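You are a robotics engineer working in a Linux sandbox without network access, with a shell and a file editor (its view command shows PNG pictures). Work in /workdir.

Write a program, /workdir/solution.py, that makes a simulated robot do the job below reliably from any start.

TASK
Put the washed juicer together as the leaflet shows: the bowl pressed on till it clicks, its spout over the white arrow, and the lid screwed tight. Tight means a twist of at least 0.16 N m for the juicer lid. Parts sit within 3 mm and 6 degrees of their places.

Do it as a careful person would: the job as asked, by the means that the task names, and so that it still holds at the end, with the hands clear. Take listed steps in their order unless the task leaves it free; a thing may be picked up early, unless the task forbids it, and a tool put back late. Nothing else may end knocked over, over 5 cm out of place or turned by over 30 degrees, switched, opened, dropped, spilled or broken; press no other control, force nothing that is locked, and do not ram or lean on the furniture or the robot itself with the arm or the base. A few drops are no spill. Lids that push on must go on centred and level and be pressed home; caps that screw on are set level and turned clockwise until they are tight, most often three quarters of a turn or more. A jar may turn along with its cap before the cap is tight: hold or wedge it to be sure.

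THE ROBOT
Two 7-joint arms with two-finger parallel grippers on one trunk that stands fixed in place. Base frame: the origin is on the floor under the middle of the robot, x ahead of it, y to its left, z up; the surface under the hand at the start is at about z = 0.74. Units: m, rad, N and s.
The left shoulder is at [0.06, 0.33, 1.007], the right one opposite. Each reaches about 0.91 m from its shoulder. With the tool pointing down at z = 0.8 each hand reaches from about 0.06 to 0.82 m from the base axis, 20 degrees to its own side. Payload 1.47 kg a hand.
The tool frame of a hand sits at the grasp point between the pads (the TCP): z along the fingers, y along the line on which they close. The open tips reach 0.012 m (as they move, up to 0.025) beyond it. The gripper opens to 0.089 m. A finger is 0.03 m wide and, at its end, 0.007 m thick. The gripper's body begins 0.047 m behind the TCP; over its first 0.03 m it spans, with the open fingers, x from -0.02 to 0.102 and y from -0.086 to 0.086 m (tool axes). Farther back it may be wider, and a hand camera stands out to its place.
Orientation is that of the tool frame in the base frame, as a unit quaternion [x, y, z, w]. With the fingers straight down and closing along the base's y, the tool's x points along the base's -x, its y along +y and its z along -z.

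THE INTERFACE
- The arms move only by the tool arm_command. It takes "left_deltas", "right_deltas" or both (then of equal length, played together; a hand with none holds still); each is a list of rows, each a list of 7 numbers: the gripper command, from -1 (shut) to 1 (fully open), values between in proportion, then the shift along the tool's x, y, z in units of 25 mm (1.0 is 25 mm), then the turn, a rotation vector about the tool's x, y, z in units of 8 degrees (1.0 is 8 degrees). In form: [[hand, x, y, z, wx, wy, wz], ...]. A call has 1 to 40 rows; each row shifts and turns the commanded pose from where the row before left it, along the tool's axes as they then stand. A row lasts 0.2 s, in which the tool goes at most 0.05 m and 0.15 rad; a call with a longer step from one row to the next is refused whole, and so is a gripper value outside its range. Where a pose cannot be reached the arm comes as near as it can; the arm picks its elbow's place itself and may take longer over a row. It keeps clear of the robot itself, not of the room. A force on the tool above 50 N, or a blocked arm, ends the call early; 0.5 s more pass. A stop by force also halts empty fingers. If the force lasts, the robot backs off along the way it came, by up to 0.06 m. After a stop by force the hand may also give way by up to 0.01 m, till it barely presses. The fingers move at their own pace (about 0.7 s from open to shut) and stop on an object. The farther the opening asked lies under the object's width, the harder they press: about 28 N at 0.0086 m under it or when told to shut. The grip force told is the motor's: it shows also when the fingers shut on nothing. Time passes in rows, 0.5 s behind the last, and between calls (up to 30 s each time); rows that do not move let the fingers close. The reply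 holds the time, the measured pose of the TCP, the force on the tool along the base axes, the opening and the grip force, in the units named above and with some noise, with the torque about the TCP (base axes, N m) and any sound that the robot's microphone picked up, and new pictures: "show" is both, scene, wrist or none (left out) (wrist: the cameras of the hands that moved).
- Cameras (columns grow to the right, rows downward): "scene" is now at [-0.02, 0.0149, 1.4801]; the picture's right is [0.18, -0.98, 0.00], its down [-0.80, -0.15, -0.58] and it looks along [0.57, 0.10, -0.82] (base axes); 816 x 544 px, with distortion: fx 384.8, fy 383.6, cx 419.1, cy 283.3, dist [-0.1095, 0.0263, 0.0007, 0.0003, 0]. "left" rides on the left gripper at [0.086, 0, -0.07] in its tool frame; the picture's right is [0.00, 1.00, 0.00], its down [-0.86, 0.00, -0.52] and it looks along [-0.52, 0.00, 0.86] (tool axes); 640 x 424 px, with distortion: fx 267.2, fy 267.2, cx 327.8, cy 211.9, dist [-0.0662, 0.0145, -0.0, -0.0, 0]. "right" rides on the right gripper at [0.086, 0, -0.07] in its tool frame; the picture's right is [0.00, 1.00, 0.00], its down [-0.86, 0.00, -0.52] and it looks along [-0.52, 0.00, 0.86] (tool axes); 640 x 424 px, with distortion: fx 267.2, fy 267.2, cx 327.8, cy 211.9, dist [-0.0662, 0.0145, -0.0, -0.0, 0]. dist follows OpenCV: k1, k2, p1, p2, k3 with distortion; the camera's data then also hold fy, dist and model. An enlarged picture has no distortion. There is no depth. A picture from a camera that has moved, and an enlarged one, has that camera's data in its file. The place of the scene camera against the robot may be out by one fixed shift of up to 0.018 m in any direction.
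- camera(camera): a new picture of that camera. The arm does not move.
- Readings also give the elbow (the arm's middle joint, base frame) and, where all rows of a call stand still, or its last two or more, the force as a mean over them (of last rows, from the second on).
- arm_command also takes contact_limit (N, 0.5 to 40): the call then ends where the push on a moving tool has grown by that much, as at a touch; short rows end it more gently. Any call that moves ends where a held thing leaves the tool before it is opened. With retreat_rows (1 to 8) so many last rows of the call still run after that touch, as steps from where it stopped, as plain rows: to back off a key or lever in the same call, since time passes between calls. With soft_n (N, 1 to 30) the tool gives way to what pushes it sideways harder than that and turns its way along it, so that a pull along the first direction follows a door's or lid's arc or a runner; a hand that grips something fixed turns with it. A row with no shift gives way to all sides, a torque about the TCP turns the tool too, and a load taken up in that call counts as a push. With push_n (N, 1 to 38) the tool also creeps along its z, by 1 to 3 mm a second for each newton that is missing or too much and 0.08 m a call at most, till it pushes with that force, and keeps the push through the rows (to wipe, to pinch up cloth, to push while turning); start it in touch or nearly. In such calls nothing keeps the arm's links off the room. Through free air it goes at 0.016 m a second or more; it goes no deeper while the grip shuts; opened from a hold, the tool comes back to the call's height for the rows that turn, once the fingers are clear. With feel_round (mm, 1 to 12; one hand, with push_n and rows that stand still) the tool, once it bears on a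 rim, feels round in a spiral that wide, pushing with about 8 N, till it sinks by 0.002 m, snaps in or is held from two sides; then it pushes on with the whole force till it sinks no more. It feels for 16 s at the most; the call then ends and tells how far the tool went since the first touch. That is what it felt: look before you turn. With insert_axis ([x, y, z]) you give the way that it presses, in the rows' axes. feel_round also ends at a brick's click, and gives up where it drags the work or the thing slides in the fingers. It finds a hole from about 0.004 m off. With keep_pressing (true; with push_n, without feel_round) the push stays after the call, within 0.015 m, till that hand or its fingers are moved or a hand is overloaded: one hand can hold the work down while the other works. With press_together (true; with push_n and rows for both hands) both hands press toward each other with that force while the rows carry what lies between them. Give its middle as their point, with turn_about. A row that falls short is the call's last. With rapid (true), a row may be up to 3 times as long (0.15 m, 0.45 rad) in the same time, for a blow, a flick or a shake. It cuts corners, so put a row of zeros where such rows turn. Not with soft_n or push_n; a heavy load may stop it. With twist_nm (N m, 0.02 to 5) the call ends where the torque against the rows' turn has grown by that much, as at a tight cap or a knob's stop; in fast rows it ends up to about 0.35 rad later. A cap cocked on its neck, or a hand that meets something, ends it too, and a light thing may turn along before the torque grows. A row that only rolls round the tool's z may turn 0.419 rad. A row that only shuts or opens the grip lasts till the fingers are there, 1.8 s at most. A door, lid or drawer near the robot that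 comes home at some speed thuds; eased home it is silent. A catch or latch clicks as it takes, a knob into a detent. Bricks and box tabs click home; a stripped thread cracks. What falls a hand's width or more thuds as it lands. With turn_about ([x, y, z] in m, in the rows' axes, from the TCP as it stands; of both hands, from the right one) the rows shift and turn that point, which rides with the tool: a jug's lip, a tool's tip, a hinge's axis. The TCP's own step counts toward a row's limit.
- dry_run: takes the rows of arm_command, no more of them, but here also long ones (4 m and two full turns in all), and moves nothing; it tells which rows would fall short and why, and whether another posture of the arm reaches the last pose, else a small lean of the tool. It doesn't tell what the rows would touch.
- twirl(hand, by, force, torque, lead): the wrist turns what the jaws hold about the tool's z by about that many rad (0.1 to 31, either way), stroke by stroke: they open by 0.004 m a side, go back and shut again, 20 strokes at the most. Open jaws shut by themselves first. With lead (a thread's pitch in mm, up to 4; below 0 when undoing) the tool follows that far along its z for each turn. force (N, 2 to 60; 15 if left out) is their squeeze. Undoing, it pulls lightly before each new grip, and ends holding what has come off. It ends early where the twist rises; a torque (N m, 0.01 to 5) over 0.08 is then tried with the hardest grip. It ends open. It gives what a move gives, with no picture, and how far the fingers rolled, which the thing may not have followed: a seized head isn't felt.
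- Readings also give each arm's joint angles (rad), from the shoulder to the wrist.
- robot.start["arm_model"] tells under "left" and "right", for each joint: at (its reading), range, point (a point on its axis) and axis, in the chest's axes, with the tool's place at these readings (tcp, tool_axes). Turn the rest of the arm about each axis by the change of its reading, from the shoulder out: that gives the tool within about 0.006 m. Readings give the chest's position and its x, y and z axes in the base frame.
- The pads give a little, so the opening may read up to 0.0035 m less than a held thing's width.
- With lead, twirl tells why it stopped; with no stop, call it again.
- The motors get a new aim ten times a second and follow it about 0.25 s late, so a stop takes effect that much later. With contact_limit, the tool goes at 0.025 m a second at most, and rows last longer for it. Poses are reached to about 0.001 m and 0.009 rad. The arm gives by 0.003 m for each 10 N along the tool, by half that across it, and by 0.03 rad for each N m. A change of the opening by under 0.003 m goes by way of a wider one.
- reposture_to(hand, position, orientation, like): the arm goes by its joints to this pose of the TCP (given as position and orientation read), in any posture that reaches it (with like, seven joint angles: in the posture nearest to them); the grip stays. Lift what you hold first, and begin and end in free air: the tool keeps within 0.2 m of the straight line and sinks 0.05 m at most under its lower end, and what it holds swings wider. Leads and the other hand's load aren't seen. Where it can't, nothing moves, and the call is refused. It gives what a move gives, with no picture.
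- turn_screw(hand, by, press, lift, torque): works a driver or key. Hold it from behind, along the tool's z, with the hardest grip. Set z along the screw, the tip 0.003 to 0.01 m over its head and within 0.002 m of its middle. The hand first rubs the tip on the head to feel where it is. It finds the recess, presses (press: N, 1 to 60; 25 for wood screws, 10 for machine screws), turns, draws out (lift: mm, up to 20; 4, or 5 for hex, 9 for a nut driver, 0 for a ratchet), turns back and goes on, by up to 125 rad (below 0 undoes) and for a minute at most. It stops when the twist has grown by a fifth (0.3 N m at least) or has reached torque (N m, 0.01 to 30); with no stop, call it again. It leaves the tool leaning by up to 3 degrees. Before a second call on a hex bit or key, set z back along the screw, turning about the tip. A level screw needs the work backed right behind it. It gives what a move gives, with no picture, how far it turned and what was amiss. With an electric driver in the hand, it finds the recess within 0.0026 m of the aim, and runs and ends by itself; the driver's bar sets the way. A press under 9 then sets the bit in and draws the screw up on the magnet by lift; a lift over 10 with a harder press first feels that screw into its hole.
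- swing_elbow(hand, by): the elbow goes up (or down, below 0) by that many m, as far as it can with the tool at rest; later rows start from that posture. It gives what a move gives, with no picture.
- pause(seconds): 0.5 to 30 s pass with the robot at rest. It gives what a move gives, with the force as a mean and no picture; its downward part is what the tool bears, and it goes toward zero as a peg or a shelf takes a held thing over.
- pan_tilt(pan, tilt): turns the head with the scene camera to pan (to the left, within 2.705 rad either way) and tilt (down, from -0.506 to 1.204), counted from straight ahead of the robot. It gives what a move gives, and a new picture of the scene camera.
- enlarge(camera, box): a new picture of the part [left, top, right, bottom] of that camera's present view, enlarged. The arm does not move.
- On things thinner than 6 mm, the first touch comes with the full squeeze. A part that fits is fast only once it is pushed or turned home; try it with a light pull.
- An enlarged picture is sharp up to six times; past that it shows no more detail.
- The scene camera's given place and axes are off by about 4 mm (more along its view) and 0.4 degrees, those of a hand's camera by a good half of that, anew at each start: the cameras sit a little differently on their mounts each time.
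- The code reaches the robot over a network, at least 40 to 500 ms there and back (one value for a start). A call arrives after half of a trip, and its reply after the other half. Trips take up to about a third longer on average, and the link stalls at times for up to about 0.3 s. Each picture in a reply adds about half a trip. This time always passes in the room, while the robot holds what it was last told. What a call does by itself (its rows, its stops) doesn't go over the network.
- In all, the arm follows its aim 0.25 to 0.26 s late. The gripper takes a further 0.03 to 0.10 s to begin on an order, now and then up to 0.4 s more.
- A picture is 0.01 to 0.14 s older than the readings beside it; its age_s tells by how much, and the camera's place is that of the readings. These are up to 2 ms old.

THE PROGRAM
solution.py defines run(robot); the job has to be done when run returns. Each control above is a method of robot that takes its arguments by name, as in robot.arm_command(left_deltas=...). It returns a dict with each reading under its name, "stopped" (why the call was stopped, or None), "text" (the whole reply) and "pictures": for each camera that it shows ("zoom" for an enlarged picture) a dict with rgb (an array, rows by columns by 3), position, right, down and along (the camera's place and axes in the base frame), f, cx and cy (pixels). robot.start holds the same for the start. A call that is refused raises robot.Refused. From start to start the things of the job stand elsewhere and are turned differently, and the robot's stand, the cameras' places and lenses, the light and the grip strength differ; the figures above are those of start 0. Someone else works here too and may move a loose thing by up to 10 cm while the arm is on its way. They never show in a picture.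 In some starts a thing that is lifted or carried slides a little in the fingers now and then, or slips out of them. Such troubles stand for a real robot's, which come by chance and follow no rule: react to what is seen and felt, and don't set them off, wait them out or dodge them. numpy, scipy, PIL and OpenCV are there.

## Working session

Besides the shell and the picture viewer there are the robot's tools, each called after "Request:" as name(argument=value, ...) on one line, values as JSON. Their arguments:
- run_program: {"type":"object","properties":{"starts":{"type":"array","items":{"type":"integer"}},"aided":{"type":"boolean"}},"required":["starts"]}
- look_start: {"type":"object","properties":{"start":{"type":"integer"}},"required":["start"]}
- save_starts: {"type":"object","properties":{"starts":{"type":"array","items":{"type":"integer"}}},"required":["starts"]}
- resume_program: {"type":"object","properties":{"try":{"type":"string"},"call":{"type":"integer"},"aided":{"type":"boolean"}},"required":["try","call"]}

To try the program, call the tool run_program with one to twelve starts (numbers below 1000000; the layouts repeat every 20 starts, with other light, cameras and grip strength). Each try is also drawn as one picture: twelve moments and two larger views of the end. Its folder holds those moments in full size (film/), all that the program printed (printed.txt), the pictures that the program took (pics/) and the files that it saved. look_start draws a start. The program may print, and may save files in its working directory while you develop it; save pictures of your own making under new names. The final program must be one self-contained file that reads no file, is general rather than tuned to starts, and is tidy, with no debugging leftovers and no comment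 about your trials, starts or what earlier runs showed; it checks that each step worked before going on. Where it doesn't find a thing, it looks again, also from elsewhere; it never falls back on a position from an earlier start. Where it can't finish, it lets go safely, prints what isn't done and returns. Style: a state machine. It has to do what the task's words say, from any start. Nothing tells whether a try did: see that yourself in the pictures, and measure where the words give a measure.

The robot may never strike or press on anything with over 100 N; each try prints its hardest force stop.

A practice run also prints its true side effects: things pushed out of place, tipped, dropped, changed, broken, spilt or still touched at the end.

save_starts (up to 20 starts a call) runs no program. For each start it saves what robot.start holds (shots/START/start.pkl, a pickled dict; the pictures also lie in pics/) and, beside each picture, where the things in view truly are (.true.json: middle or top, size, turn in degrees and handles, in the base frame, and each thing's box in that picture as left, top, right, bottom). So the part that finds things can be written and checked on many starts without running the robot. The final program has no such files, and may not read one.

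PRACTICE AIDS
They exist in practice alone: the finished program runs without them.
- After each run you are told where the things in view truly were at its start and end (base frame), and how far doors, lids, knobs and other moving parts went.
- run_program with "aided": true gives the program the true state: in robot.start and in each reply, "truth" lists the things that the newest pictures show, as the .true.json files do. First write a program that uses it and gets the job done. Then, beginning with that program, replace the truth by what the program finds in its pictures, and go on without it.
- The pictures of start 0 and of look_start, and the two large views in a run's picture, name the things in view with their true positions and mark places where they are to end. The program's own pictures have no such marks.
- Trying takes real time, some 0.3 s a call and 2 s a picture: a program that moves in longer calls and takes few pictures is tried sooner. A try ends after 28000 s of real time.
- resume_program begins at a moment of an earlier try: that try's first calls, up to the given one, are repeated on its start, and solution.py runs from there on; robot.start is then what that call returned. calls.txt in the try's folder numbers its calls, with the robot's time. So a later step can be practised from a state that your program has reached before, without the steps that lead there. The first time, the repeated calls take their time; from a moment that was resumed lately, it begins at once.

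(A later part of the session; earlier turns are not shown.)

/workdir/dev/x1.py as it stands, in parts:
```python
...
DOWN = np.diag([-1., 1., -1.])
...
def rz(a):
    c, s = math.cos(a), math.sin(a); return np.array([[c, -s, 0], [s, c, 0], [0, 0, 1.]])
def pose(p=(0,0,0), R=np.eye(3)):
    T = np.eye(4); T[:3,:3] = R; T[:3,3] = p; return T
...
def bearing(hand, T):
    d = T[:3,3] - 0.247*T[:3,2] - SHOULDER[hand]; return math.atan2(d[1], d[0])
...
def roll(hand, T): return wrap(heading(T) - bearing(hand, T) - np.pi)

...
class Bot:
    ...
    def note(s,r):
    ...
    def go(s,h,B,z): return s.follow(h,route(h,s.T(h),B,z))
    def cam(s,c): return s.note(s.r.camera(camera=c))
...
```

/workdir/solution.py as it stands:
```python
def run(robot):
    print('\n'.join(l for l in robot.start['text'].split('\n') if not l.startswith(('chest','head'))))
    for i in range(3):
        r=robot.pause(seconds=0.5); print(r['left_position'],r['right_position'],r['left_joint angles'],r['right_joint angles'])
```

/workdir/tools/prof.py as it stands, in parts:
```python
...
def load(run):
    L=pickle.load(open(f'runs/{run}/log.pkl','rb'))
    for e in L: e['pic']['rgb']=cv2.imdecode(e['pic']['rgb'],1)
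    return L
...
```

```bash
cd /workdir; cat dev/lib0.py; cat tools/prof.py; cat tools/mont.py; ls shots/0 shots/0/pics; cat shots/0/pics/000_scene.json; cat shots/0/pics/000_scene.true.json | head -c 3000
```

```text
import numpy as np, cv2, pickle, math
from scipy.spatial.transform import Rotation as Rot

def down(yaw):
    """Tool axes with fingers down; yaw 0 is the start's orientation."""
    return Rot.from_euler('z', yaw).as_matrix() @ np.diag([-1., 1., -1.])

class Bot:
    def __init__(s, robot):
        s.r = robot; s.last = robot.start
        s.grip = {h: (1.0 if robot.start[h+'_grip_width']>0.085 else -1.0) for h in ('left','right')}
        s.truth = {}; s.note(robot.start); s.n=0; s.log=[]
    def note(s, r):
        for t in r.get('truth') or []: s.truth[t['name'].replace('juicer ','')] = t
        if 'left_position' in r or 'right_position' in r:
            s.last = {**s.last, **r}
        return r
    def pos(s, h): return np.array(s.last[h+'_position'])
    def rot(s, h): return Rot.from_quat(s.last[h+'_orientation']).as_matrix()
    def yaw(s, h):
        R = s.rot(h); return math.atan2(-R[0,1], R[1,1])
    def st(s, h, tag=''):
        L=s.last; R=s.rot(h)
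        extra=[l for l in L['text'].split('\n') if not l.startswith(('left_','right_','time','chest','head','left joints','right joints'))]
        print(f"{tag:14s} t={L['time']:.1f} p={np.round(s.pos(h),4)} yaw={math.degrees(s.yaw(h)):.1f} z={np.round(R[:2,2],3)} F={L[h+'_force']} T={L[h+'_wrist_torque']} w={L[h+'_grip_width']} g={L[h+'_gripper_force']} q7={L[h+'_joint angles'][6]} stop={L['stopped']} {extra}")
    def tr(s,*names):
        for n in names:
            t=s.truth[n]; print('   truth',n,t['centre'],t['yaw'],t['tilt'],t['foot_top_z'])
    def rows(s, h, way, step=0.04, astep=0.14):
        """way: list of (position, turn vector in base axes)"""
        p = s.pos(h); R = s.rot(h); out = []
        for q, w in way:
            q = np.asarray(q, float); w = np.asarray(w, float)
            n = max(1, int(math.ceil(max(np.linalg.norm(q-p)/step, np.linalg.norm(w)/astep))))
            d = (q-p)/n; dR = Rot.from_rotvec(w/n).as_matrix()
            for i in range(n):
                out.append([s.grip[h], *(R.T@d/0.025), *(R.T@w/n/math.radians(8))])
                R = dR@R
            p = q
        return [[float(v) for v in r] for r in out]
    def send(s, h, rows, **kw):
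        show=kw.pop('show',None)
        for i in range(0, len(rows), 40):
            k=dict(kw)
            if show and i+40>=len(rows): k['show']=show
            r = s.note(s.r.arm_command(**{h+'_deltas': rows[i:i+40]}, **k))
            if r['stopped']: break
        return r
    def turn_to(s,h,yaw):
        """turn vector to the upright pose of this yaw within the wrist's range"""
        d=(yaw-s.yaw(h)+np.pi)%(2*np.pi)-np.pi
        sg=1 if h=='left' else -1
        q=s.last[h+'_joint angles'][6]
        d=min((d,d+2*np.pi,d-2*np.pi),key=lambda x:abs(q+sg*x))
        return d
    def go(s, h, p, yaw=None, R=None, step=0.04, **kw):
        if R is not None:
            w=Rot.from_matrix(R@s.rot(h).T).as_rotvec()
            return s.send(h, s.rows(h, [(p, w)], step), **kw)
        y0=s.yaw(h)
        d=0 if yaw is None else s.turn_to(h,yaw)
        w0=Rot.from_matrix(down(y0)@s.rot(h).T).as_rotvec()
        way=[]
        if np.linalg.norm(w0)>0.002: way.append((s.pos(h),w0))
        way.append((p,[0,0,d]))
        return s.send(h, s.rows(h, way, step), **kw)
    def hand(s, h, width, **kw):
        s.grip[h] = float(np.clip(width/0.089*2-1, -1, 1))
        return s.send(h, [[s.grip[h],0,0,0,0,0,0]], **kw)
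    def keep(s,r,tag):
        for c,p in r['pictures'].items():
            q=dict(p); q['rgb']=cv2.imencode('.png',p['rgb'])[1]
            s.log.append(dict(tag=tag,cam=c,pic=q,truth=dict(s.truth),state={k:v for k,v in s.last.items() if k not in ('pictures','truth')}))
        return r
    def cam(s,c,tag=''): return s.keep(s.note(s.r.camera(camera=c)),tag)
    def zoom(s,c,box,tag=''): return s.keep(s.note(s.r.enlarge(camera=c,box=[int(v) for v in box])),tag)
    def zoom_at(s,c,P,rad,tag='',pic=None):
        pic=pic or s.note(s.r.camera(camera=c))['pictures'][c]
        uv=project(pic,np.array([P]))[0]; d=(np.array(P)-pic['position'])@pic['along']
        k=pic['f']*rad/d; H,W=pic['rgb'].shape[:2]
        return s.zoom(c,[max(0,uv[0]-1.5*k),max(0,uv[1]-k),min(W,uv[0]+1.5*k),min(H,uv[1]+k)],tag)
    def save(s): pickle.dump(s.log,open('log.pkl','wb'))

def project(pic, P):
    d = np.asarray(P, float) - pic['position']
    z = d@pic['along']; x = d@pic['right']/z; y = d@pic['down']/z
    if 'dist' in pic:
        k1,k2,p1,p2,k3 = pic['dist']; r2 = x*x+y*y; k = 1+r2*(k1+r2*(k2+r2*k3))
        x, y = x*k+2*p1*x*y+p2*(r2+2*x*x), y*k+p1*(r2+2*y*y)+2*p2*x*y
    return np.stack([pic['cx']+pic['f']*x, pic['cy']+pic.get('fy',pic['f'])*y], -1)

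def axis_of(t):
    c=np.array(t['centre'][:2])
    if 'bowl' in t['name']:
        a=np.radians(t['yaw']); c=c-0.012*np.array([np.cos(a),np.sin(a)])+0.0225*np.array([-np.sin(a),np.cos(a)])
    return c

def fine(b,h,p,yaw):
    for i in range(3):
        b.go(h,p,yaw,step=0.02)
        if np.linalg.norm(b.pos(h)-p)<0.0005: break
import sys,pickle,cv2,numpy as np
sys.path.insert(0,'dev'); from lib0 import *
def load(run):
    L=pickle.load(open(f'runs/{run}/log.pkl','rb'))
    for e in L: e['pic']['rgb']=cv2.imdecode(e['pic']['rgb'],1)
    return L
def axis(t):
    c=np.array(t['centre'][:2]); 
    if 'bowl' in t['name']:
        a=np.radians(t['yaw']); c=c-0.012*np.array([np.cos(a),np.sin(a)])+0.0225*np.array([-np.sin(a),np.cos(a)])
    return c
def circ(c,r,z,n=120):
    a=np.linspace(0,2*np.pi,n); return np.stack([c[0]+r*np.cos(a),c[1]+r*np.sin(a),np.full(n,0.74+z)],1)
def draw(im,pic,P,col=(0,255,255),dots=True):
    for u,v in project(pic,P): cv2.circle(im,(int(round(u*16)),int(round(v*16))),12,col,-1,cv2.LINE_AA,4)
if __name__=='__main__':
    L=load('003_start7')
    M=dict(bowl=[(.052,.064),(.049,.064),(.052,0),(.012,.012),(.008,.012),(.022,.009)],
      lid=[(.058,0),(.058,.022),(.054,.026),(.026,.026),(.022,.030),(.022,.085),(.019,.085)],
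      motor=[(.063,0),(.052,.08),(.022,.08),(.022,.088),(.005,.125)],
      sieve=[(.048,.063),(.045,.063),(.048,.05),(.028,0),(.013,.003)],
      auger=[(.028,.035),(.007,.066),(.007,.05),(.02,0)],
      pusher=[(.021,.066),(.024,.063),(.024,.052),(.018,0)])
    for i,e in enumerate(L):
        pic=e['pic']; im=pic['rgb'][...,::-1].copy(); c=axis(e['truth'][e['tag']])
        im=np.clip((im/255.)**0.7*255,0,255).astype(np.uint8)
        for r,z in M[e['tag']]: draw(im,pic,circ(c,r,z,60))
        cv2.imwrite(f'/tmp/p{i:02d}.png',im)
import sys,cv2,numpy as np
# mont.py out cols width files...
out=sys.argv[1]; cols=int(sys.argv[2]); w=int(sys.argv[3])
ims=[]
for f in sys.argv[4:]:
    im=cv2.imread(f); h=int(im.shape[0]*w/im.shape[1]); im=cv2.resize(im,(w,h),interpolation=cv2.INTER_AREA if w<im.shape[1] else cv2.INTER_CUBIC)
    cv2.putText(im,'/'.join(f.split('/')[-3:]).replace('/pics','').replace('.png',''),(3,14),0,0.45,(0,255,255),1)
    ims.append(im)
H=max(i.shape[0] for i in ims)
ims=[np.pad(i,((0,H-i.shape[0]),(0,0),(0,0))) for i in ims]
while len(ims)%cols: ims.append(ims[0]*0)
cv2.imwrite(out,np.vstack([np.hstack(ims[i:i+cols]) for i in range(0,len(ims),cols)]))
shots/0:
pics
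start.pkl

shots/0/pics:
000_left.json
000_left.png
000_left.true.json
000_right.json
000_right.png
000_right.true.json
000_scene.json
000_scene.png
000_scene.true.json
{"position": [-0.02, 0.0149, 1.4801], "right": [0.1788, -0.9839, 0.0], "down": [-0.8045, -0.1462, -0.5756], "along": [0.5664, 0.1029, -0.8177], "f": 384.8, "cx": 419.1, "cy": 283.3, "fy": 383.6, "dist": [-0.1095, 0.0263, 0.0007, 0.0003, 0], "model": "radial", "age_s": 0.043}{"time_s": 0.0, "things": [{"name": "juicer sieve", "centre": [0.64, -0.172, 0.771], "size": [0.098, 0.096, 0.063], "yaw": 91.0, "tilt": 0, "foot_top_z": [0.74, 0.803], "box": [519, 225, 562, 266]}, {"name": "juicer auger", "centre": [0.716, -0.052, 0.773], "size": [0.058, 0.058, 0.066], "yaw": -37.0, "tilt": 0, "foot_top_z": [0.74, 0.806], "box": [481, 208, 503, 233]}, {"name": "juicer pusher", "centre": [0.43, -0.172, 0.773], "size": [0.048, 0.048, 0.066], "yaw": 73.0, "tilt": 0, "foot_top_z": [0.74, 0.806], "box": [527, 305, 554, 336]}, {"name": "juicer bowl", "centre": [0.569, 0.221, 0.772], "size": [0.128, 0.149, 0.064], "yaw": 49.0, "tilt": 0, "foot_top_z": [0.74, 0.804], "box": [346, 229, 403, 278]}, {"name": "juicer lid", "centre": [0.406, 0.021, 0.782], "size": [0.116, 0.116, 0.085], "yaw": 59.0, "tilt": 0, "foot_top_z": [0.74, 0.825], "box": [420, 296, 473, 349]}, {"name": "blue bottle hood", "centre": [0.465, 0.365, 0.762], "size": [0.045, 0.045, 0.044], "yaw": 90.0, "tilt": 0, "foot_top_z": [0.74, 0.784], "box": [295, 264, 316, 289]}, {"name": "juicer motor", "centre": [0.57, -0.025, 0.802], "size": [0.126, 0.126, 0.125], "yaw": -90.0, "tilt": 0, "foot_top_z": [0.74, 0.865], "box": [449, 230, 503, 289]}, {"name": "pink bottle hood", "centre": [0.555, 0.365, 0.762], "size": [0.045, 0.045, 0.044], "yaw": 90.0, "tilt": 0, "foot_top_z":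 [0.74, 0.784], "box": [308, 236, 328, 259]}, {"name": "yellow bottle hood", "centre": [0.645, 0.365, 0.762], "size": [0.045, 0.045, 0.044], "yaw": 90.0, "tilt": 0, "foot_top_z": [0.74, 0.784], "box": [319, 211, 339, 233]}, {"name": "yellow bottle collar", "centre": [0.455, 0.455, 0.751], "size": [0.048, 0.048, 0.022], "yaw": 90.0, "tilt": 0, "foot_top_z": [0.74, 0.761], "box": [259, 267, 281, 287]}, {"name": "blue bottle collar", "centre": [0.545, 0.455, 0.751], "size": [0.048, 0.048, 0.022], "yaw": 90.0, "tilt": 0, "foot_top_z": [0.74, 0.761], "box": [274, 239, 294, 258]}]}
```

```bash
cd /workdir; ls runs/011_start22/pics | head -80; cat runs/011_start22/calls.txt | head -30; python -c "
import pickle
L=pickle.load(open('runs/003_start7/log.pkl','rb'))
for e in L: print(e['tag'],e['cam'],round(e['pic']['f']), [k for k in e['pic']])
"
```

```text
000_left.json
000_left.png
000_right.json
000_right.png
000_scene.json
000_scene.png
004_scene.json
004_scene.png
007_left.json
007_left.png
010_left.json
010_left.png
014_left.json
014_left.png
016_left.json
016_left.png
021_left.json
021_left.png
025_left.json
025_left.png
030_right.json
030_right.png
033_right.json
033_right.png
037_right.json
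037_right.png
039_right.json
039_right.png
044_right.json
044_right.png
047_right.json
047_right.png
050_right.json
050_right.png
053_right.json
053_right.png
057_right.json
057_right.png
059_right.json
059_right.png
064_right.json
064_right.png
067_right.json
067_right.png
070_right.json
070_right.png
073_right.json
073_right.png
077_right.json
077_right.png
079_right.json
079_right.png
084_right.json
084_right.png
086_right.json
086_right.png
095_right.json
095_right.png
098_right.json
098_right.png
101_right.json
101_right.png
104_right.json
104_right.png
108_right.json
108_right.png
110_right.json
110_right.png
115_right.json
115_right.png
118_right.json
118_right.png
121_scene.json
121_scene.png
1 3.4 s arm_command
2 6.9 s arm_command
3 7.0 s camera
4 12.2 s arm_command
5 12.4 s camera
6 14.1 s arm_command
7 15.0 s arm_command
8 15.1 s camera
9 16.5 s arm_command
10 18.1 s arm_command
11 18.3 s camera
12 21.8 s arm_command
13 22.0 s camera
14 22.9 s arm_command
15 23.8 s arm_command
16 27.1 s arm_command
17 27.3 s camera
18 28.8 s arm_command
19 29.9 s arm_command
20 30.0 s camera
21 35.8 s arm_command
22 41.0 s arm_command
23 41.2 s camera
24 42.7 s arm_command
25 43.5 s arm_command
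26 43.7 s camera
27 45.0 s arm_command
28 47.0 s arm_command
29 47.2 s camera
30 49.5 s arm_command
bowl zoom 576 ['position', 'right', 'down', 'along', 'f', 'cx', 'cy', 'age_s', 'rgb']
bowl zoom 758 ['position', 'right', 'down', 'along', 'f', 'cx', 'cy', 'age_s', 'rgb']
lid zoom 552 ['position', 'right', 'down', 'along', 'f', 'cx', 'cy', 'age_s', 'rgb']
lid zoom 741 ['position', 'right', 'down', 'along', 'f', 'cx', 'cy', 'age_s', 'rgb']
motor zoom 508 ['position', 'right', 'down', 'along', 'f', 'cx', 'cy', 'age_s', 'rgb']
motor zoom 693 ['position', 'right', 'down', 'along', 'f', 'cx', 'cy', 'age_s', 'rgb']
sieve zoom 841 ['position', 'right', 'down', 'along', 'f', 'cx', 'cy', 'age_s', 'rgb']
sieve zoom 1119 ['position', 'right', 'down', 'along', 'f', 'cx', 'cy', 'age_s', 'rgb']
auger zoom 842 ['position', 'right', 'down', 'along', 'f', 'cx', 'cy', 'age_s', 'rgb']
auger zoom 1107 ['position', 'right', 'down', 'along', 'f', 'cx', 'cy', 'age_s', 'rgb']
pusher zoom 842 ['position', 'right', 'down', 'along', 'f', 'cx', 'cy', 'age_s', 'rgb']
pusher zoom 1118 ['position', 'right', 'down', 'along', 'f', 'cx', 'cy', 'age_s', 'rgb']
```

View /workdir/start0/pics/000_scene.png

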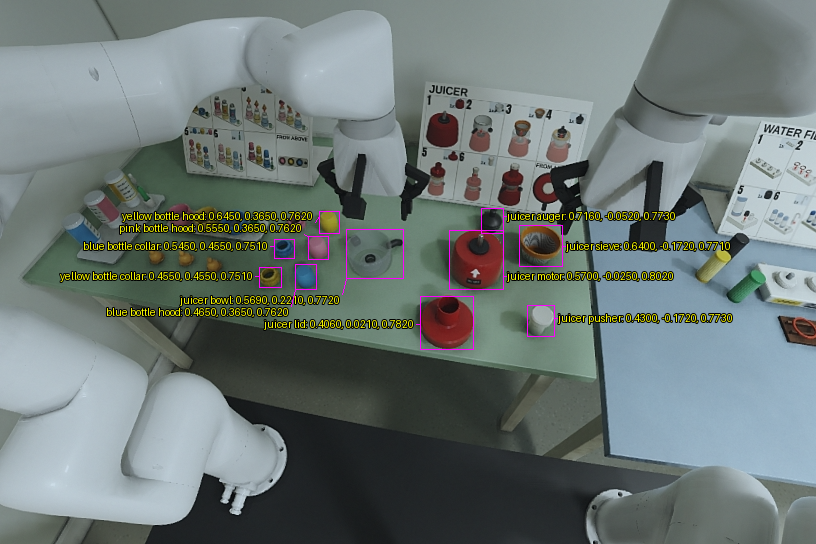

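```bash
cd /workdir; python - <<'E'
import sys; sys.path.insert(0,'tools')
from prof import *
L=load('003_start7')
for i,e in enumerate(L):
    cv2.imwrite(f'/tmp/q{i:02d}.png',e['pic']['rgb'][...,::-1]); print(e['pic']['rgb'].shape)
E
python tools/mont.py /tmp/m.png 3 620 /tmp/q*.png
```

```text
(422, 640, 3)
(422, 640, 3)
(422, 640, 3)
(422, 640, 3)
(422, 640, 3)
(422, 640, 3)
(422, 640, 3)
(422, 640, 3)
(422, 640, 3)
(422, 640, 3)
(422, 640, 3)
(422, 640, 3)
```

View /tmp/m.png

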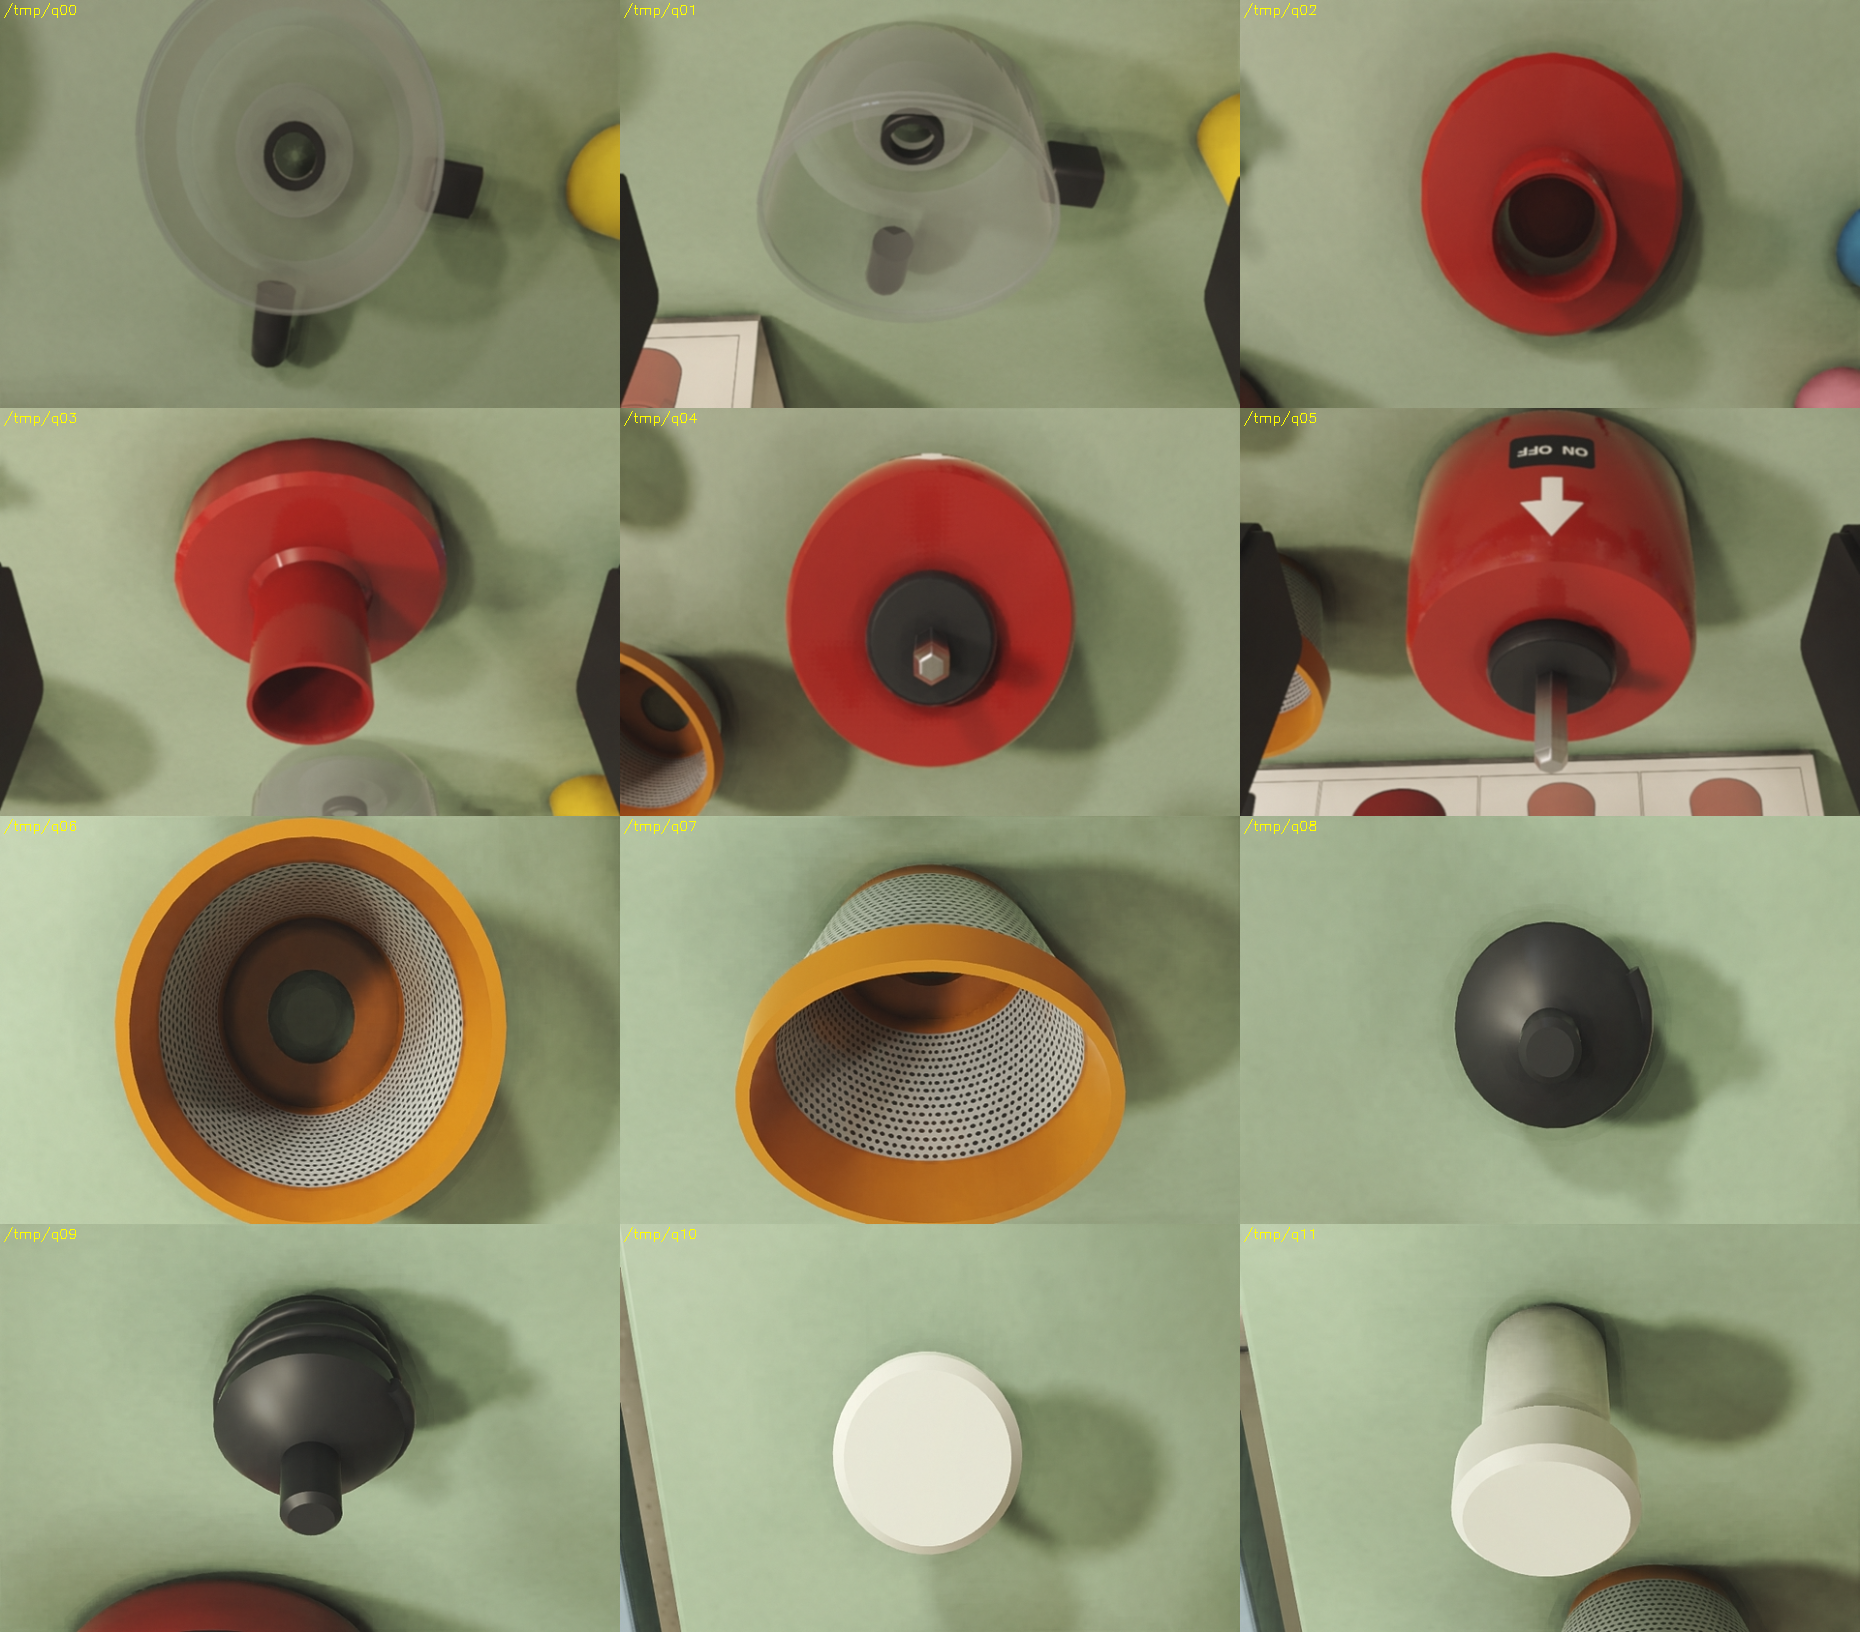

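```bash
cd /workdir; python tools/mont.py /tmp/m.png 6 330 $(ls runs/011_start22/pics/*.png | grep -v 000_); python tools/mont.py /tmp/m2.png 3 640 runs/011_start{20,22,23,25,26,29,31,33,34,35,37,39}/pics/00[3-6]_scene.png
```

```text
(no output)
```

View /tmp/m.png

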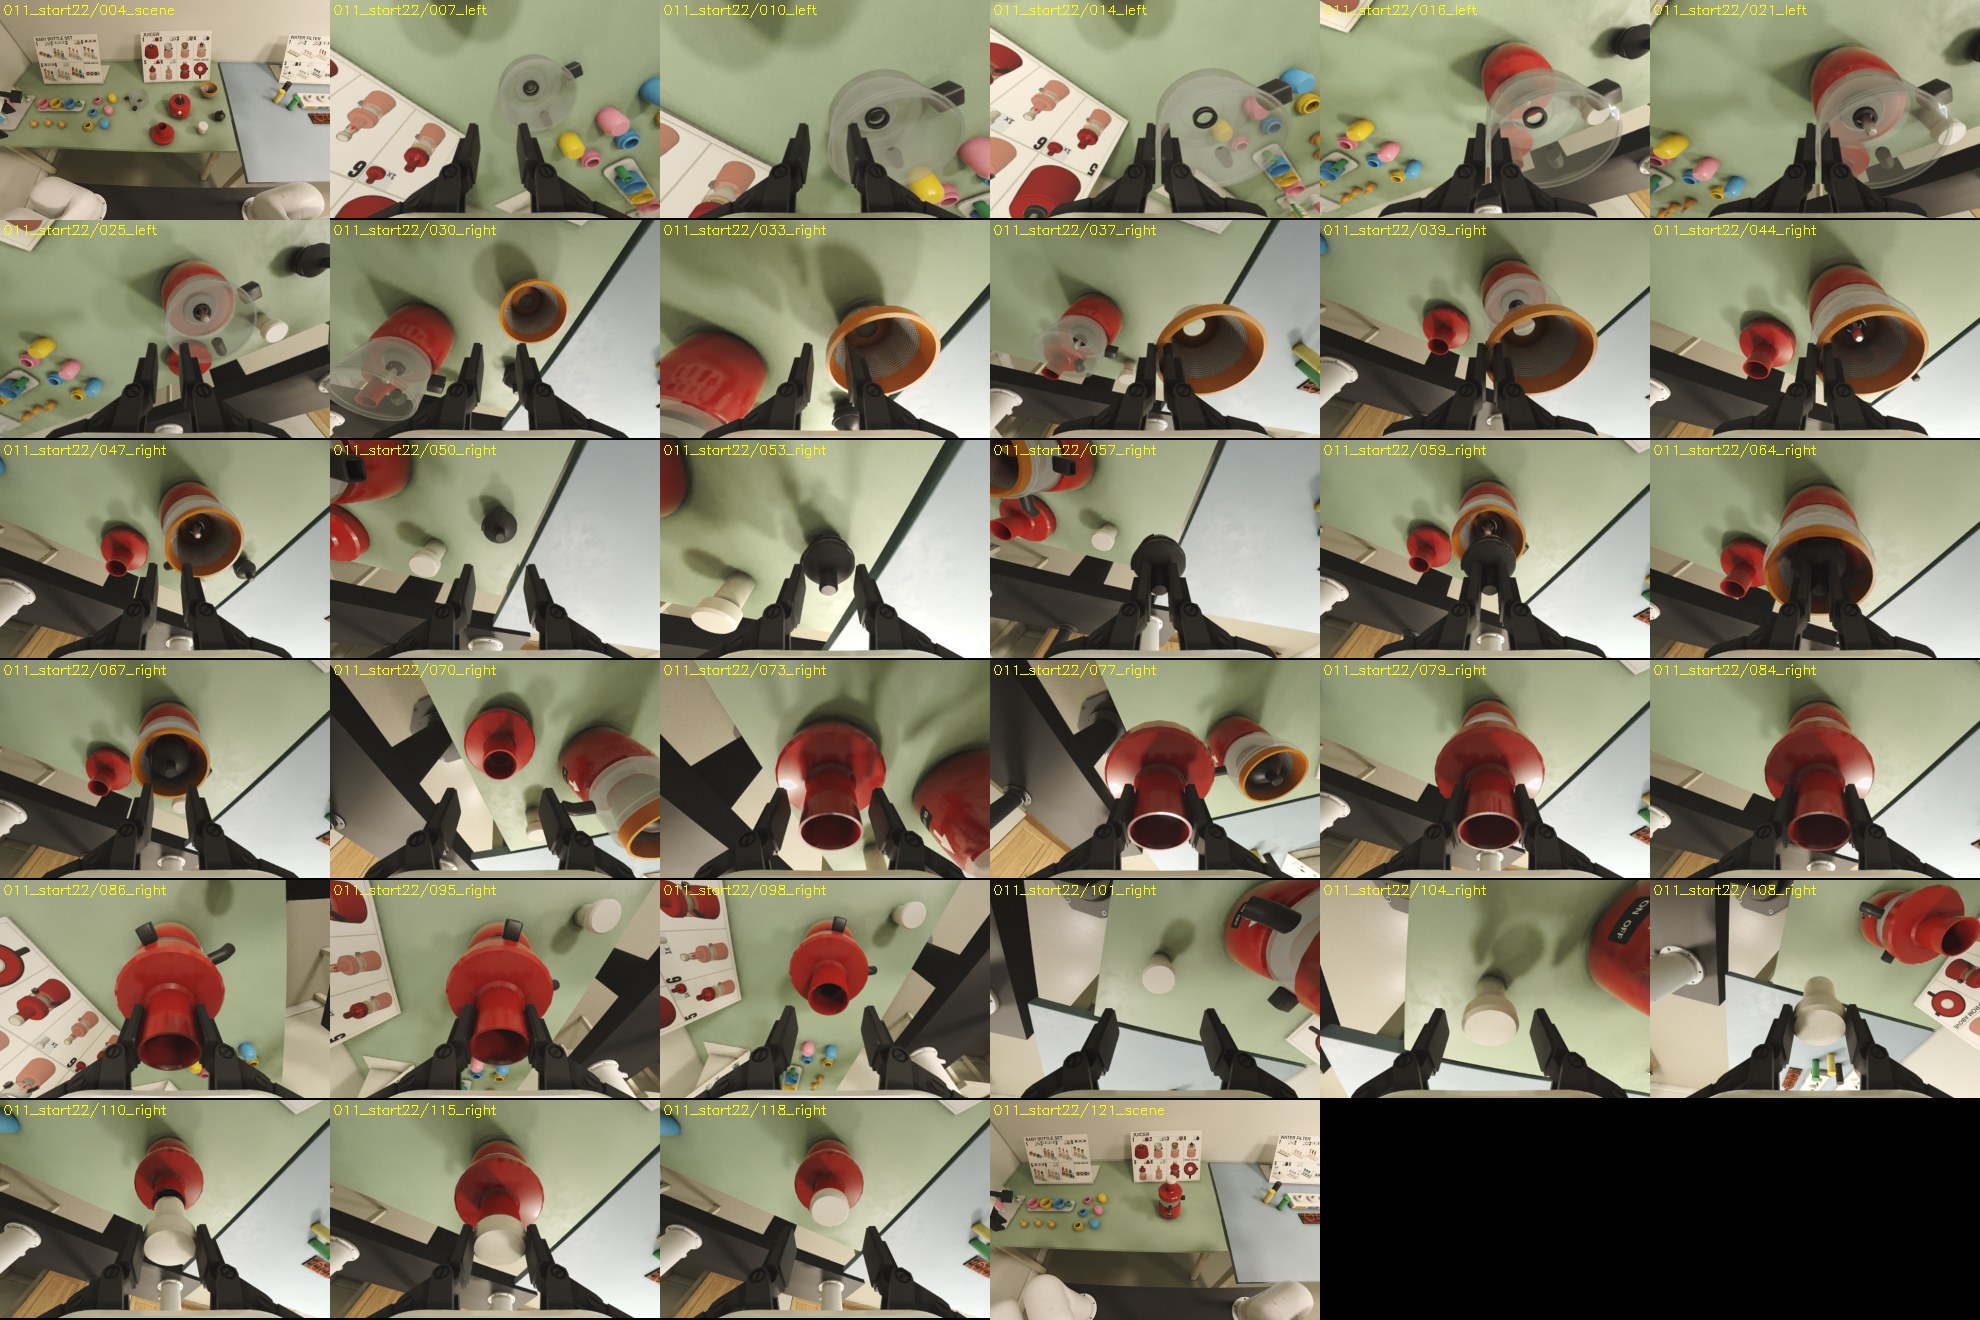

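View /tmp/m2.png

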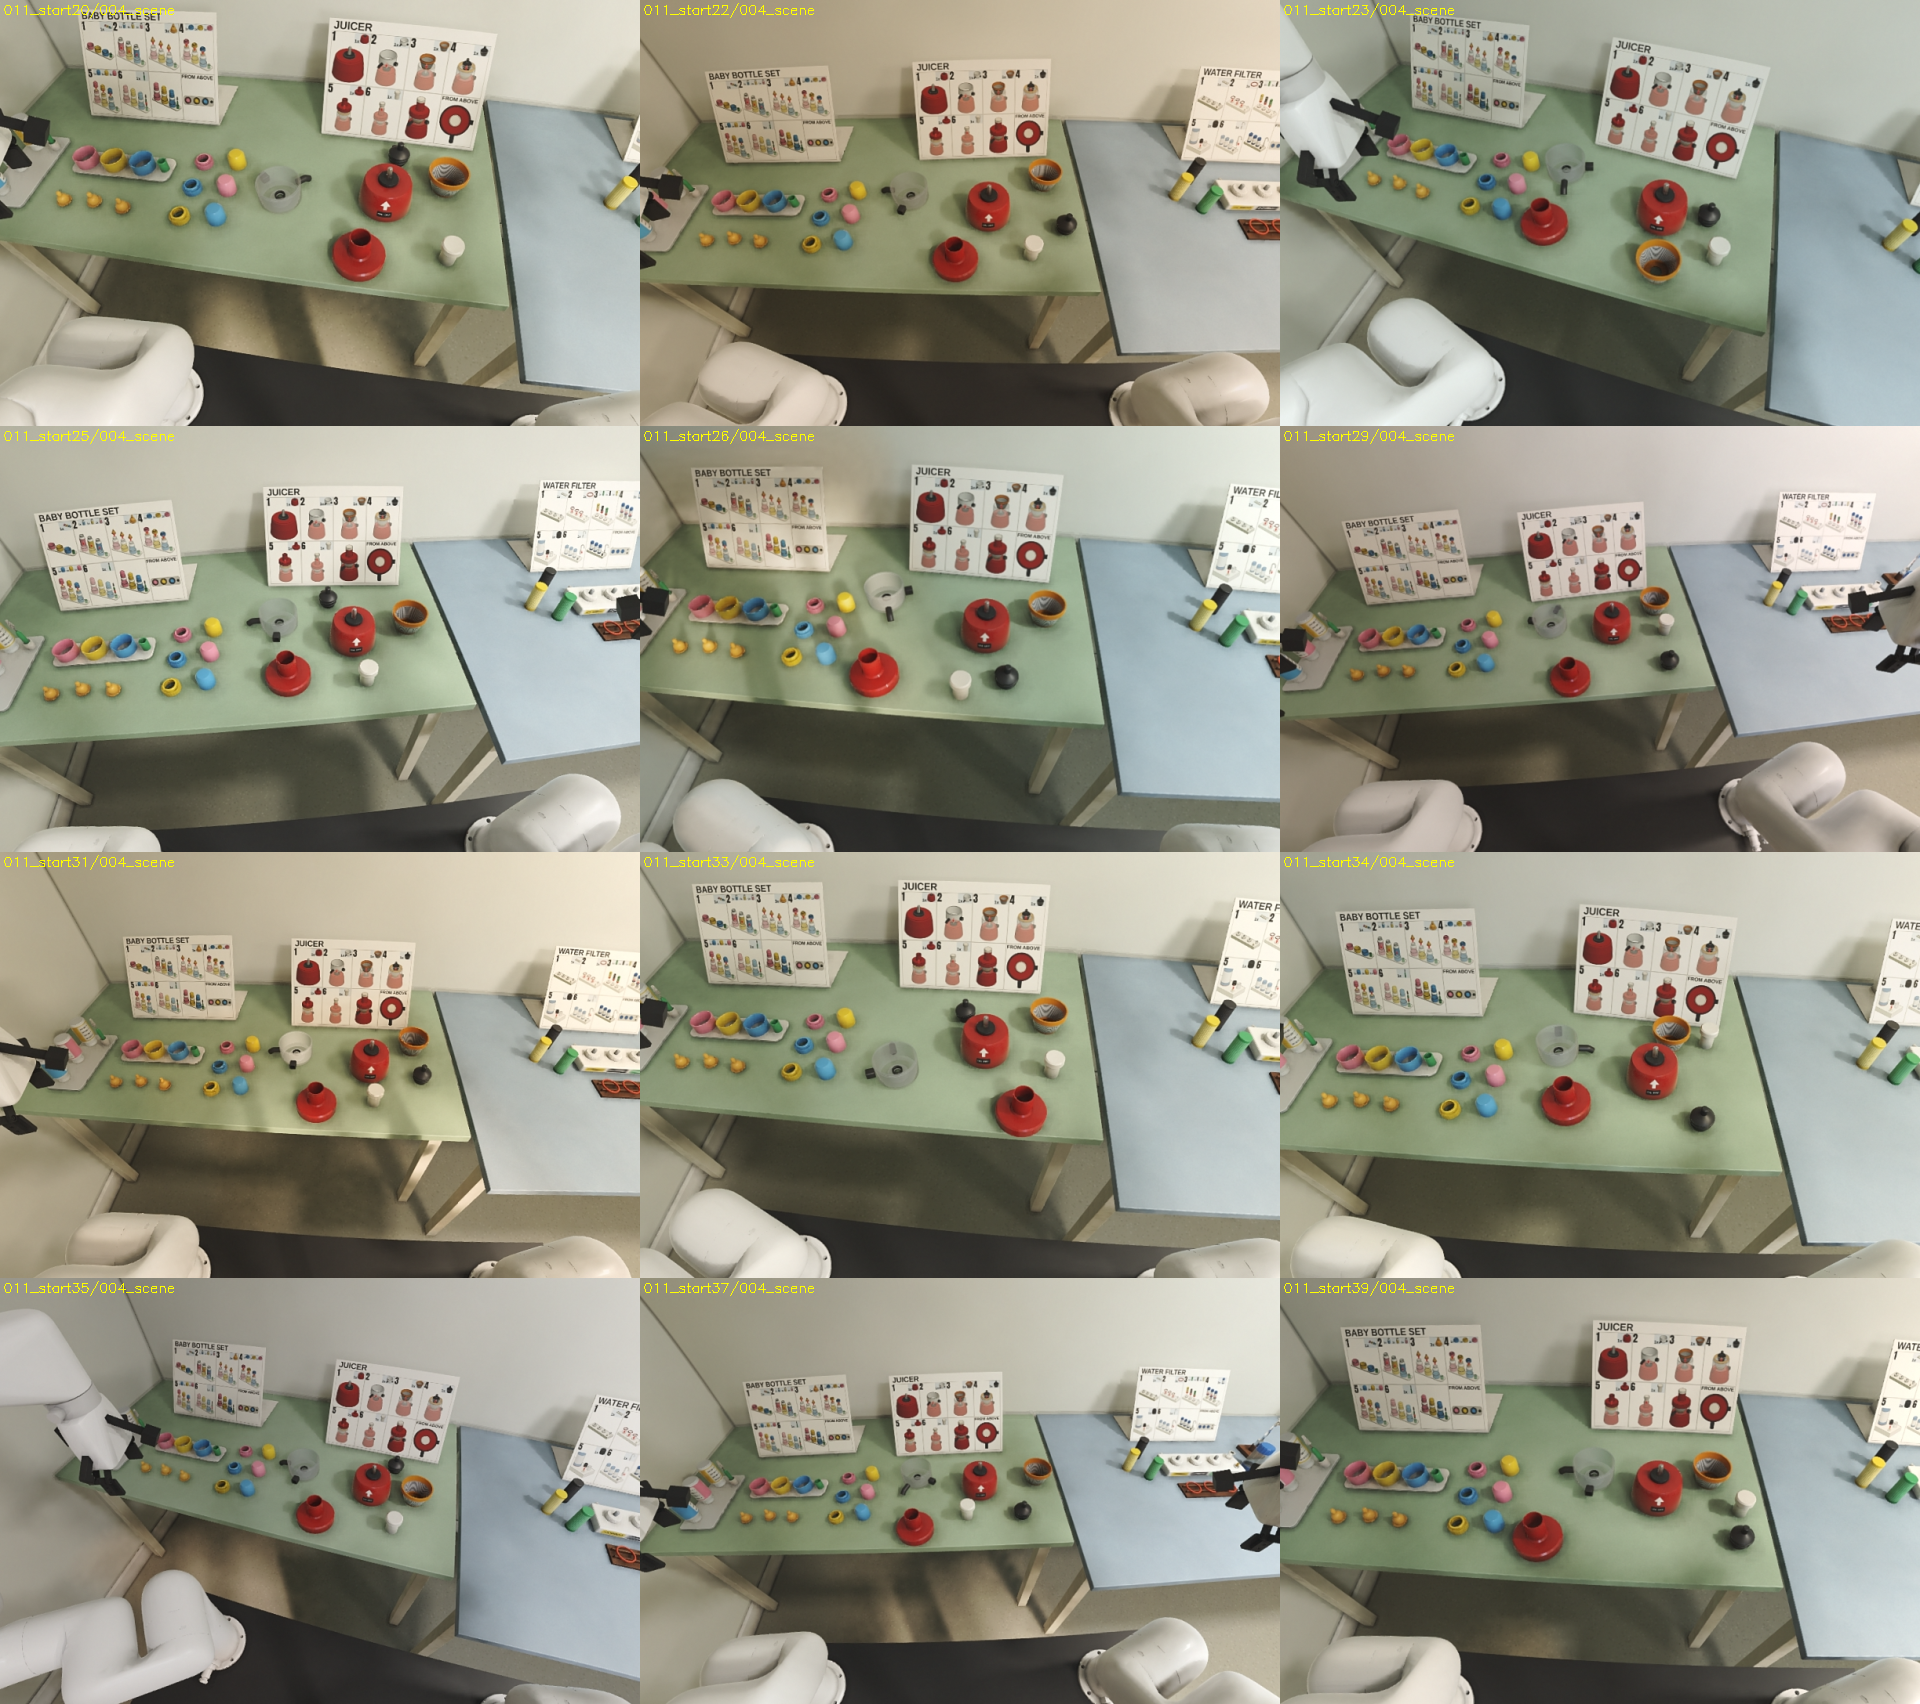

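```bash
cd /workdir; for s in 20 31 37; do echo == $s; grep -n -A3 -E "LOST|TIPPED|MOVED" runs/011_start$s/printed.txt | cut -c1-260 | head -24; done; python - <<'E'
import pickle,json,numpy as np
s=pickle.load(open('shots/0/start.pkl','rb'))
print(s.keys()); print(json.dumps(s['arm_model']['left'])[:1800])
for i in range(20):
    t=json.load(open(f'shots/{i}/pics/000_scene.true.json'))['things']
    print(i,[ (x['name'][7:9],x['centre'][:2]) for x in t if x['name']=='juicer motor'], pickle.load(open(f'shots/{i}/start.pkl','rb'))['left_joint angles'])
E
```

```text
== 20
2:!! MOVED bowl [0.569, 0.221, 0.772] 49.0 -> [0.554, 0.199, 0.795] 78.0 63 at bowl down 13.6
3-   err [0.0014 0.0013 0.0004] [ 0.003 -0.006  0.011] q7 1.99
4:!! MOVED bowl [0.556, 0.2, 0.795] 80.0 -> [0.522, 0.177, 0.772] 72.0 0 at bowl down 15.9
5-bowl plan 0.24 right 0 -1 [0.449 0.188 0.807] 0.33 -2.07 0.075
6-   err [-0.0005 -0.0005 -0.0011] [ 0.002  0.001 -0.001] q7 -0.215
7-    lift 33.3 w 0.0047 g 26.5 off [-0.9 -0.1  1.5] yaw -1 tilt 1
--
36:!! LOST pusher pusher lift [ 0.431 -0.173  1.051] w a turn about the tool's z of: [3.316, -2.967]
37-chest position: [0.0002, -0.0001, 1.0071]
38-chest axes: [[1.0, 0.0, 0.0], [0.0, 1.0, 0.0], [0.0, 0.0, 1.0]]
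39-head pan, tilt: [0.145, 0.956]
--
43:TIPPED {'name': 'juicer pusher', 'centre': [0.432, -0.178, 0.762], 'size': [0.048, 0.048, 0.066], 'yaw': 30.0, 'tilt': 82, 'foot_top_z': [0.724, 0.799]}
== 31
== 37
11:!! LOST sieve sieve lift [ 0.708 -0.326  0.982]  joints allow a turn about the tool's z of: [3.491, -2.967]
12-chest position: [0.0001, 0.0002, 1.0071]
13-chest axes: [[1.0, 0.0, 0.0], [0.0, 1.0, 0.0], [0.0, 0.0, 1.0]]
14-head pan, tilt: [-0.038, 0.869]
--
17:TIPPED {'name': 'juicer sieve', 'centre': [0.714, -0.327, 0.779], 'size': [0.098, 0.096, 0.063], 'yaw': -2.0, 'tilt': 69, 'foot_top_z': [0.721, 0.838]}
dict_keys(['stopped', 'text', 'time', 'left_position', 'left_orientation', 'left_force', 'left_wrist_torque', 'left_grip_width', 'left_gripper_force', 'left_joint angles', 'left_elbow', 'right_position', 'right_orientation', 'right_force', 'right_wrist_torque', 'right_grip_width', 'right_gripper_force', 'right_joint angles', 'right_elbow', 'chest position', 'chest axes', 'head pan, tilt', 'pictures', 'arm_model'])
{"at": [1.44217, -0.38013, -0.85888, 2.04518, -0.29112, 1.36083, -2.45899], "range": [[-3.05433, 3.05433], [-2.02458, 2.05949], [-3.05433, 3.05433], [-0.05236, 3.15905], [-3.05433, 3.05433], [-1.65806, 3.10669], [-3.05433, 3.05433]], "point": [[0.06, 0.33, 0.0], [0.06, 0.33, 0.0], [0.0461, 0.4378, 0.2721], [0.0896, 0.4113, 0.2848], [0.3755, 0.2075, 0.286], [0.3755, 0.2075, 0.286], [0.4345, 0.1596, 0.1889]], "axis": [[0.0, 0.0, -1.0], [0.9917, 0.1282, 0.0], [0.0476, -0.3679, -0.9286], [0.5578, 0.781, -0.2809], [-0.7589, 0.6169, 0.2086], [0.6308, 0.7759, -0.0001], [0.0002, -0.0001, 1.0]], "slides": [false, false, false, false, false, false, false], "tcp": [0.4344, 0.1596, 0.0391], "tool_axes": [[-1.0, 0.0, 0.0002], [-0.0001, 1.0, 0.0001], [-0.0002, 0.0001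, -1.0]]}
0 [('mo', [0.57, -0.025])] [1.442, -0.38, -0.859, 2.046, -0.291, 1.361, -2.459]
1 [('mo', [0.67, 0.075])] [1.337, -0.681, -0.766, 2.161, -0.452, 1.515, -2.419]
2 [('mo', [0.57, -0.025])] [0.885, -0.29, -0.223, 1.794, -0.065, 1.63, -2.475]
3 [('mo', [0.57, 0.075])] [1.41, -0.84, -0.794, 2.217, -0.562, 1.583, -2.337]
4 [('mo', [0.57, -0.025])] [1.051, -0.438, -0.375, 1.943, -0.157, 1.609, -2.438]
5 [('mo', [0.62, -0.125])] [0.834, -0.274, -0.178, 1.799, -0.047, 1.613, -2.48]
6 [('mo', [0.62, 0.025])] [1.278, -0.721, -0.707, 2.135, -0.443, 1.592, -2.443]
7 [('mo', [0.57, -0.025])] [1.058, -0.504, -0.391, 2.028, -0.185, 1.587, -2.433]
8 [('mo', [0.62, 0.025])] [0.831, -0.38, -0.209, 1.899, -0.077, 1.614, -2.508]
9 [('mo', [0.62, -0.075])] [0.819, -0.339, -0.182, 1.998, -0.059, 1.477, -2.487]
10 [('mo', [0.62, 0.025])] [1.025, -0.389, -0.349, 1.941, -0.131, 1.567, -2.442]
11 [('mo', [0.67, -0.075])] [0.96, -0.422, -0.312, 2.042, -0.127, 1.504, -2.459]
12 [('mo', [0.62, 0.025])] [1.0, -0.37, -0.328, 1.89, -0.117, 1.604, -2.452]
13 [('mo', [0.62, 0.025])] [0.929, -0.365, -0.471, 2.096, -0.166, 1.375, -2.625]
14 [('mo', [0.57, -0.075])] [0.667, -0.255, -0.017, 1.955, -0.005, 1.442, -2.492]
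15 [('mo', [0.62, 0.075])] [1.33, -0.77, -0.719, 2.117, -0.478, 1.646, -2.41]
16 [('mo', [0.57, -0.025])] [0.681, -0.298, -0.253, 2.065, -0.075, 1.367, -2.688]
17 [] [0.689, -0.291, -0.065, 1.871, -0.019, 1.562, -2.515]
18 [('mo', [0.57, -0.025])] [1.44, -0.325, -0.853, 2.002, -0.248, 1.363, -2.477]
19 [('mo', [0.57, -0.075])] [0.867, -0.265, -0.202, 1.782, -0.052, 1.62, -2.47]
```

```bash
cd /workdir; sed -n '1,/^def run/p' dev/x1.py | sed '$d' > dev/lib1.py; cat > dev/e7.py <<'E'
def run(robot):
    b=Bot(robot); b.held=None
    def st(h,tag):
        r=b.last; T=b.T(h); print(tag,h,r['time'],np.round(T[:3,3],3),'roll',round(roll(h,T),2),'q',np.round(r[h+'_joint angles'],2),'elb',np.round(r[h+'_elbow'],2),[l[:150] for l in r['text'].split('\n') if 'reach' in l])
    for h,s in (('left',1),('right',-1)):
        T=pose([0.36,s*0.62,1.06],rz(s*0.77+np.pi)@DOWN)
        st(h,'start')
        try:
            r=b.note(robot.reposture_to(hand=h,position=T[:3,3].tolist(),orientation=Rotation.from_matrix(T[:3,:3]).as_quat().tolist(),like=[-s*1.3,0.3,s*0.5,1.6,0,1.2,0]))
            print(r['text'][-400:] if h=='left' else '')
        except robot.Refused as e: print('refused',e)
        st(h,'park')
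    b.cam('scene')
    for h,s in (('left',1),('right',-1)):
        for p,rl in (((0.45,s*0.2,0.98),0),((0.40,s*0.0,0.95),2),((0.62,-s*0.03,0.95),-2),((0.65,s*0.3,0.95),0),((0.4,s*0.3,0.95),0),((0.5,-s*0.15,0.95),1)):
            T=pose(p,DOWN); T=pose(p,rz(bearing(h,T)+np.pi+rl)@DOWN)
            b.go(h,T,0); st(h,'go')
        if h=='left':
            r=robot.dry_run(left_deltas=[[1,0,0,-1,0,0,0],[1,12,0,0,0,0,0],[1,-24,0,0,0,0,0],[1,12,0,0,0,0,20]]); print({k:v for k,v in r.items()})
            r=robot.dry_run(left_deltas=[[1,0,0,-1,0,0,0],[1,0,0,0,0,0,5]]); print({k:v for k,v in r.items()})
        b.go(h,pose([0.36,s*0.62,1.06],rz(s*0.77+np.pi)@DOWN),0); st(h,'park')
    r=robot.enlarge(camera='scene',box=[300,150,620,380]); print({k:v for k,v in r['pictures']['zoom'].items() if k!='rgb'},r['pictures']['zoom']['rgb'].shape, [k for k in r])
E
cat dev/lib1.py dev/e7.py > solution.py
```

```text
(no output)
```

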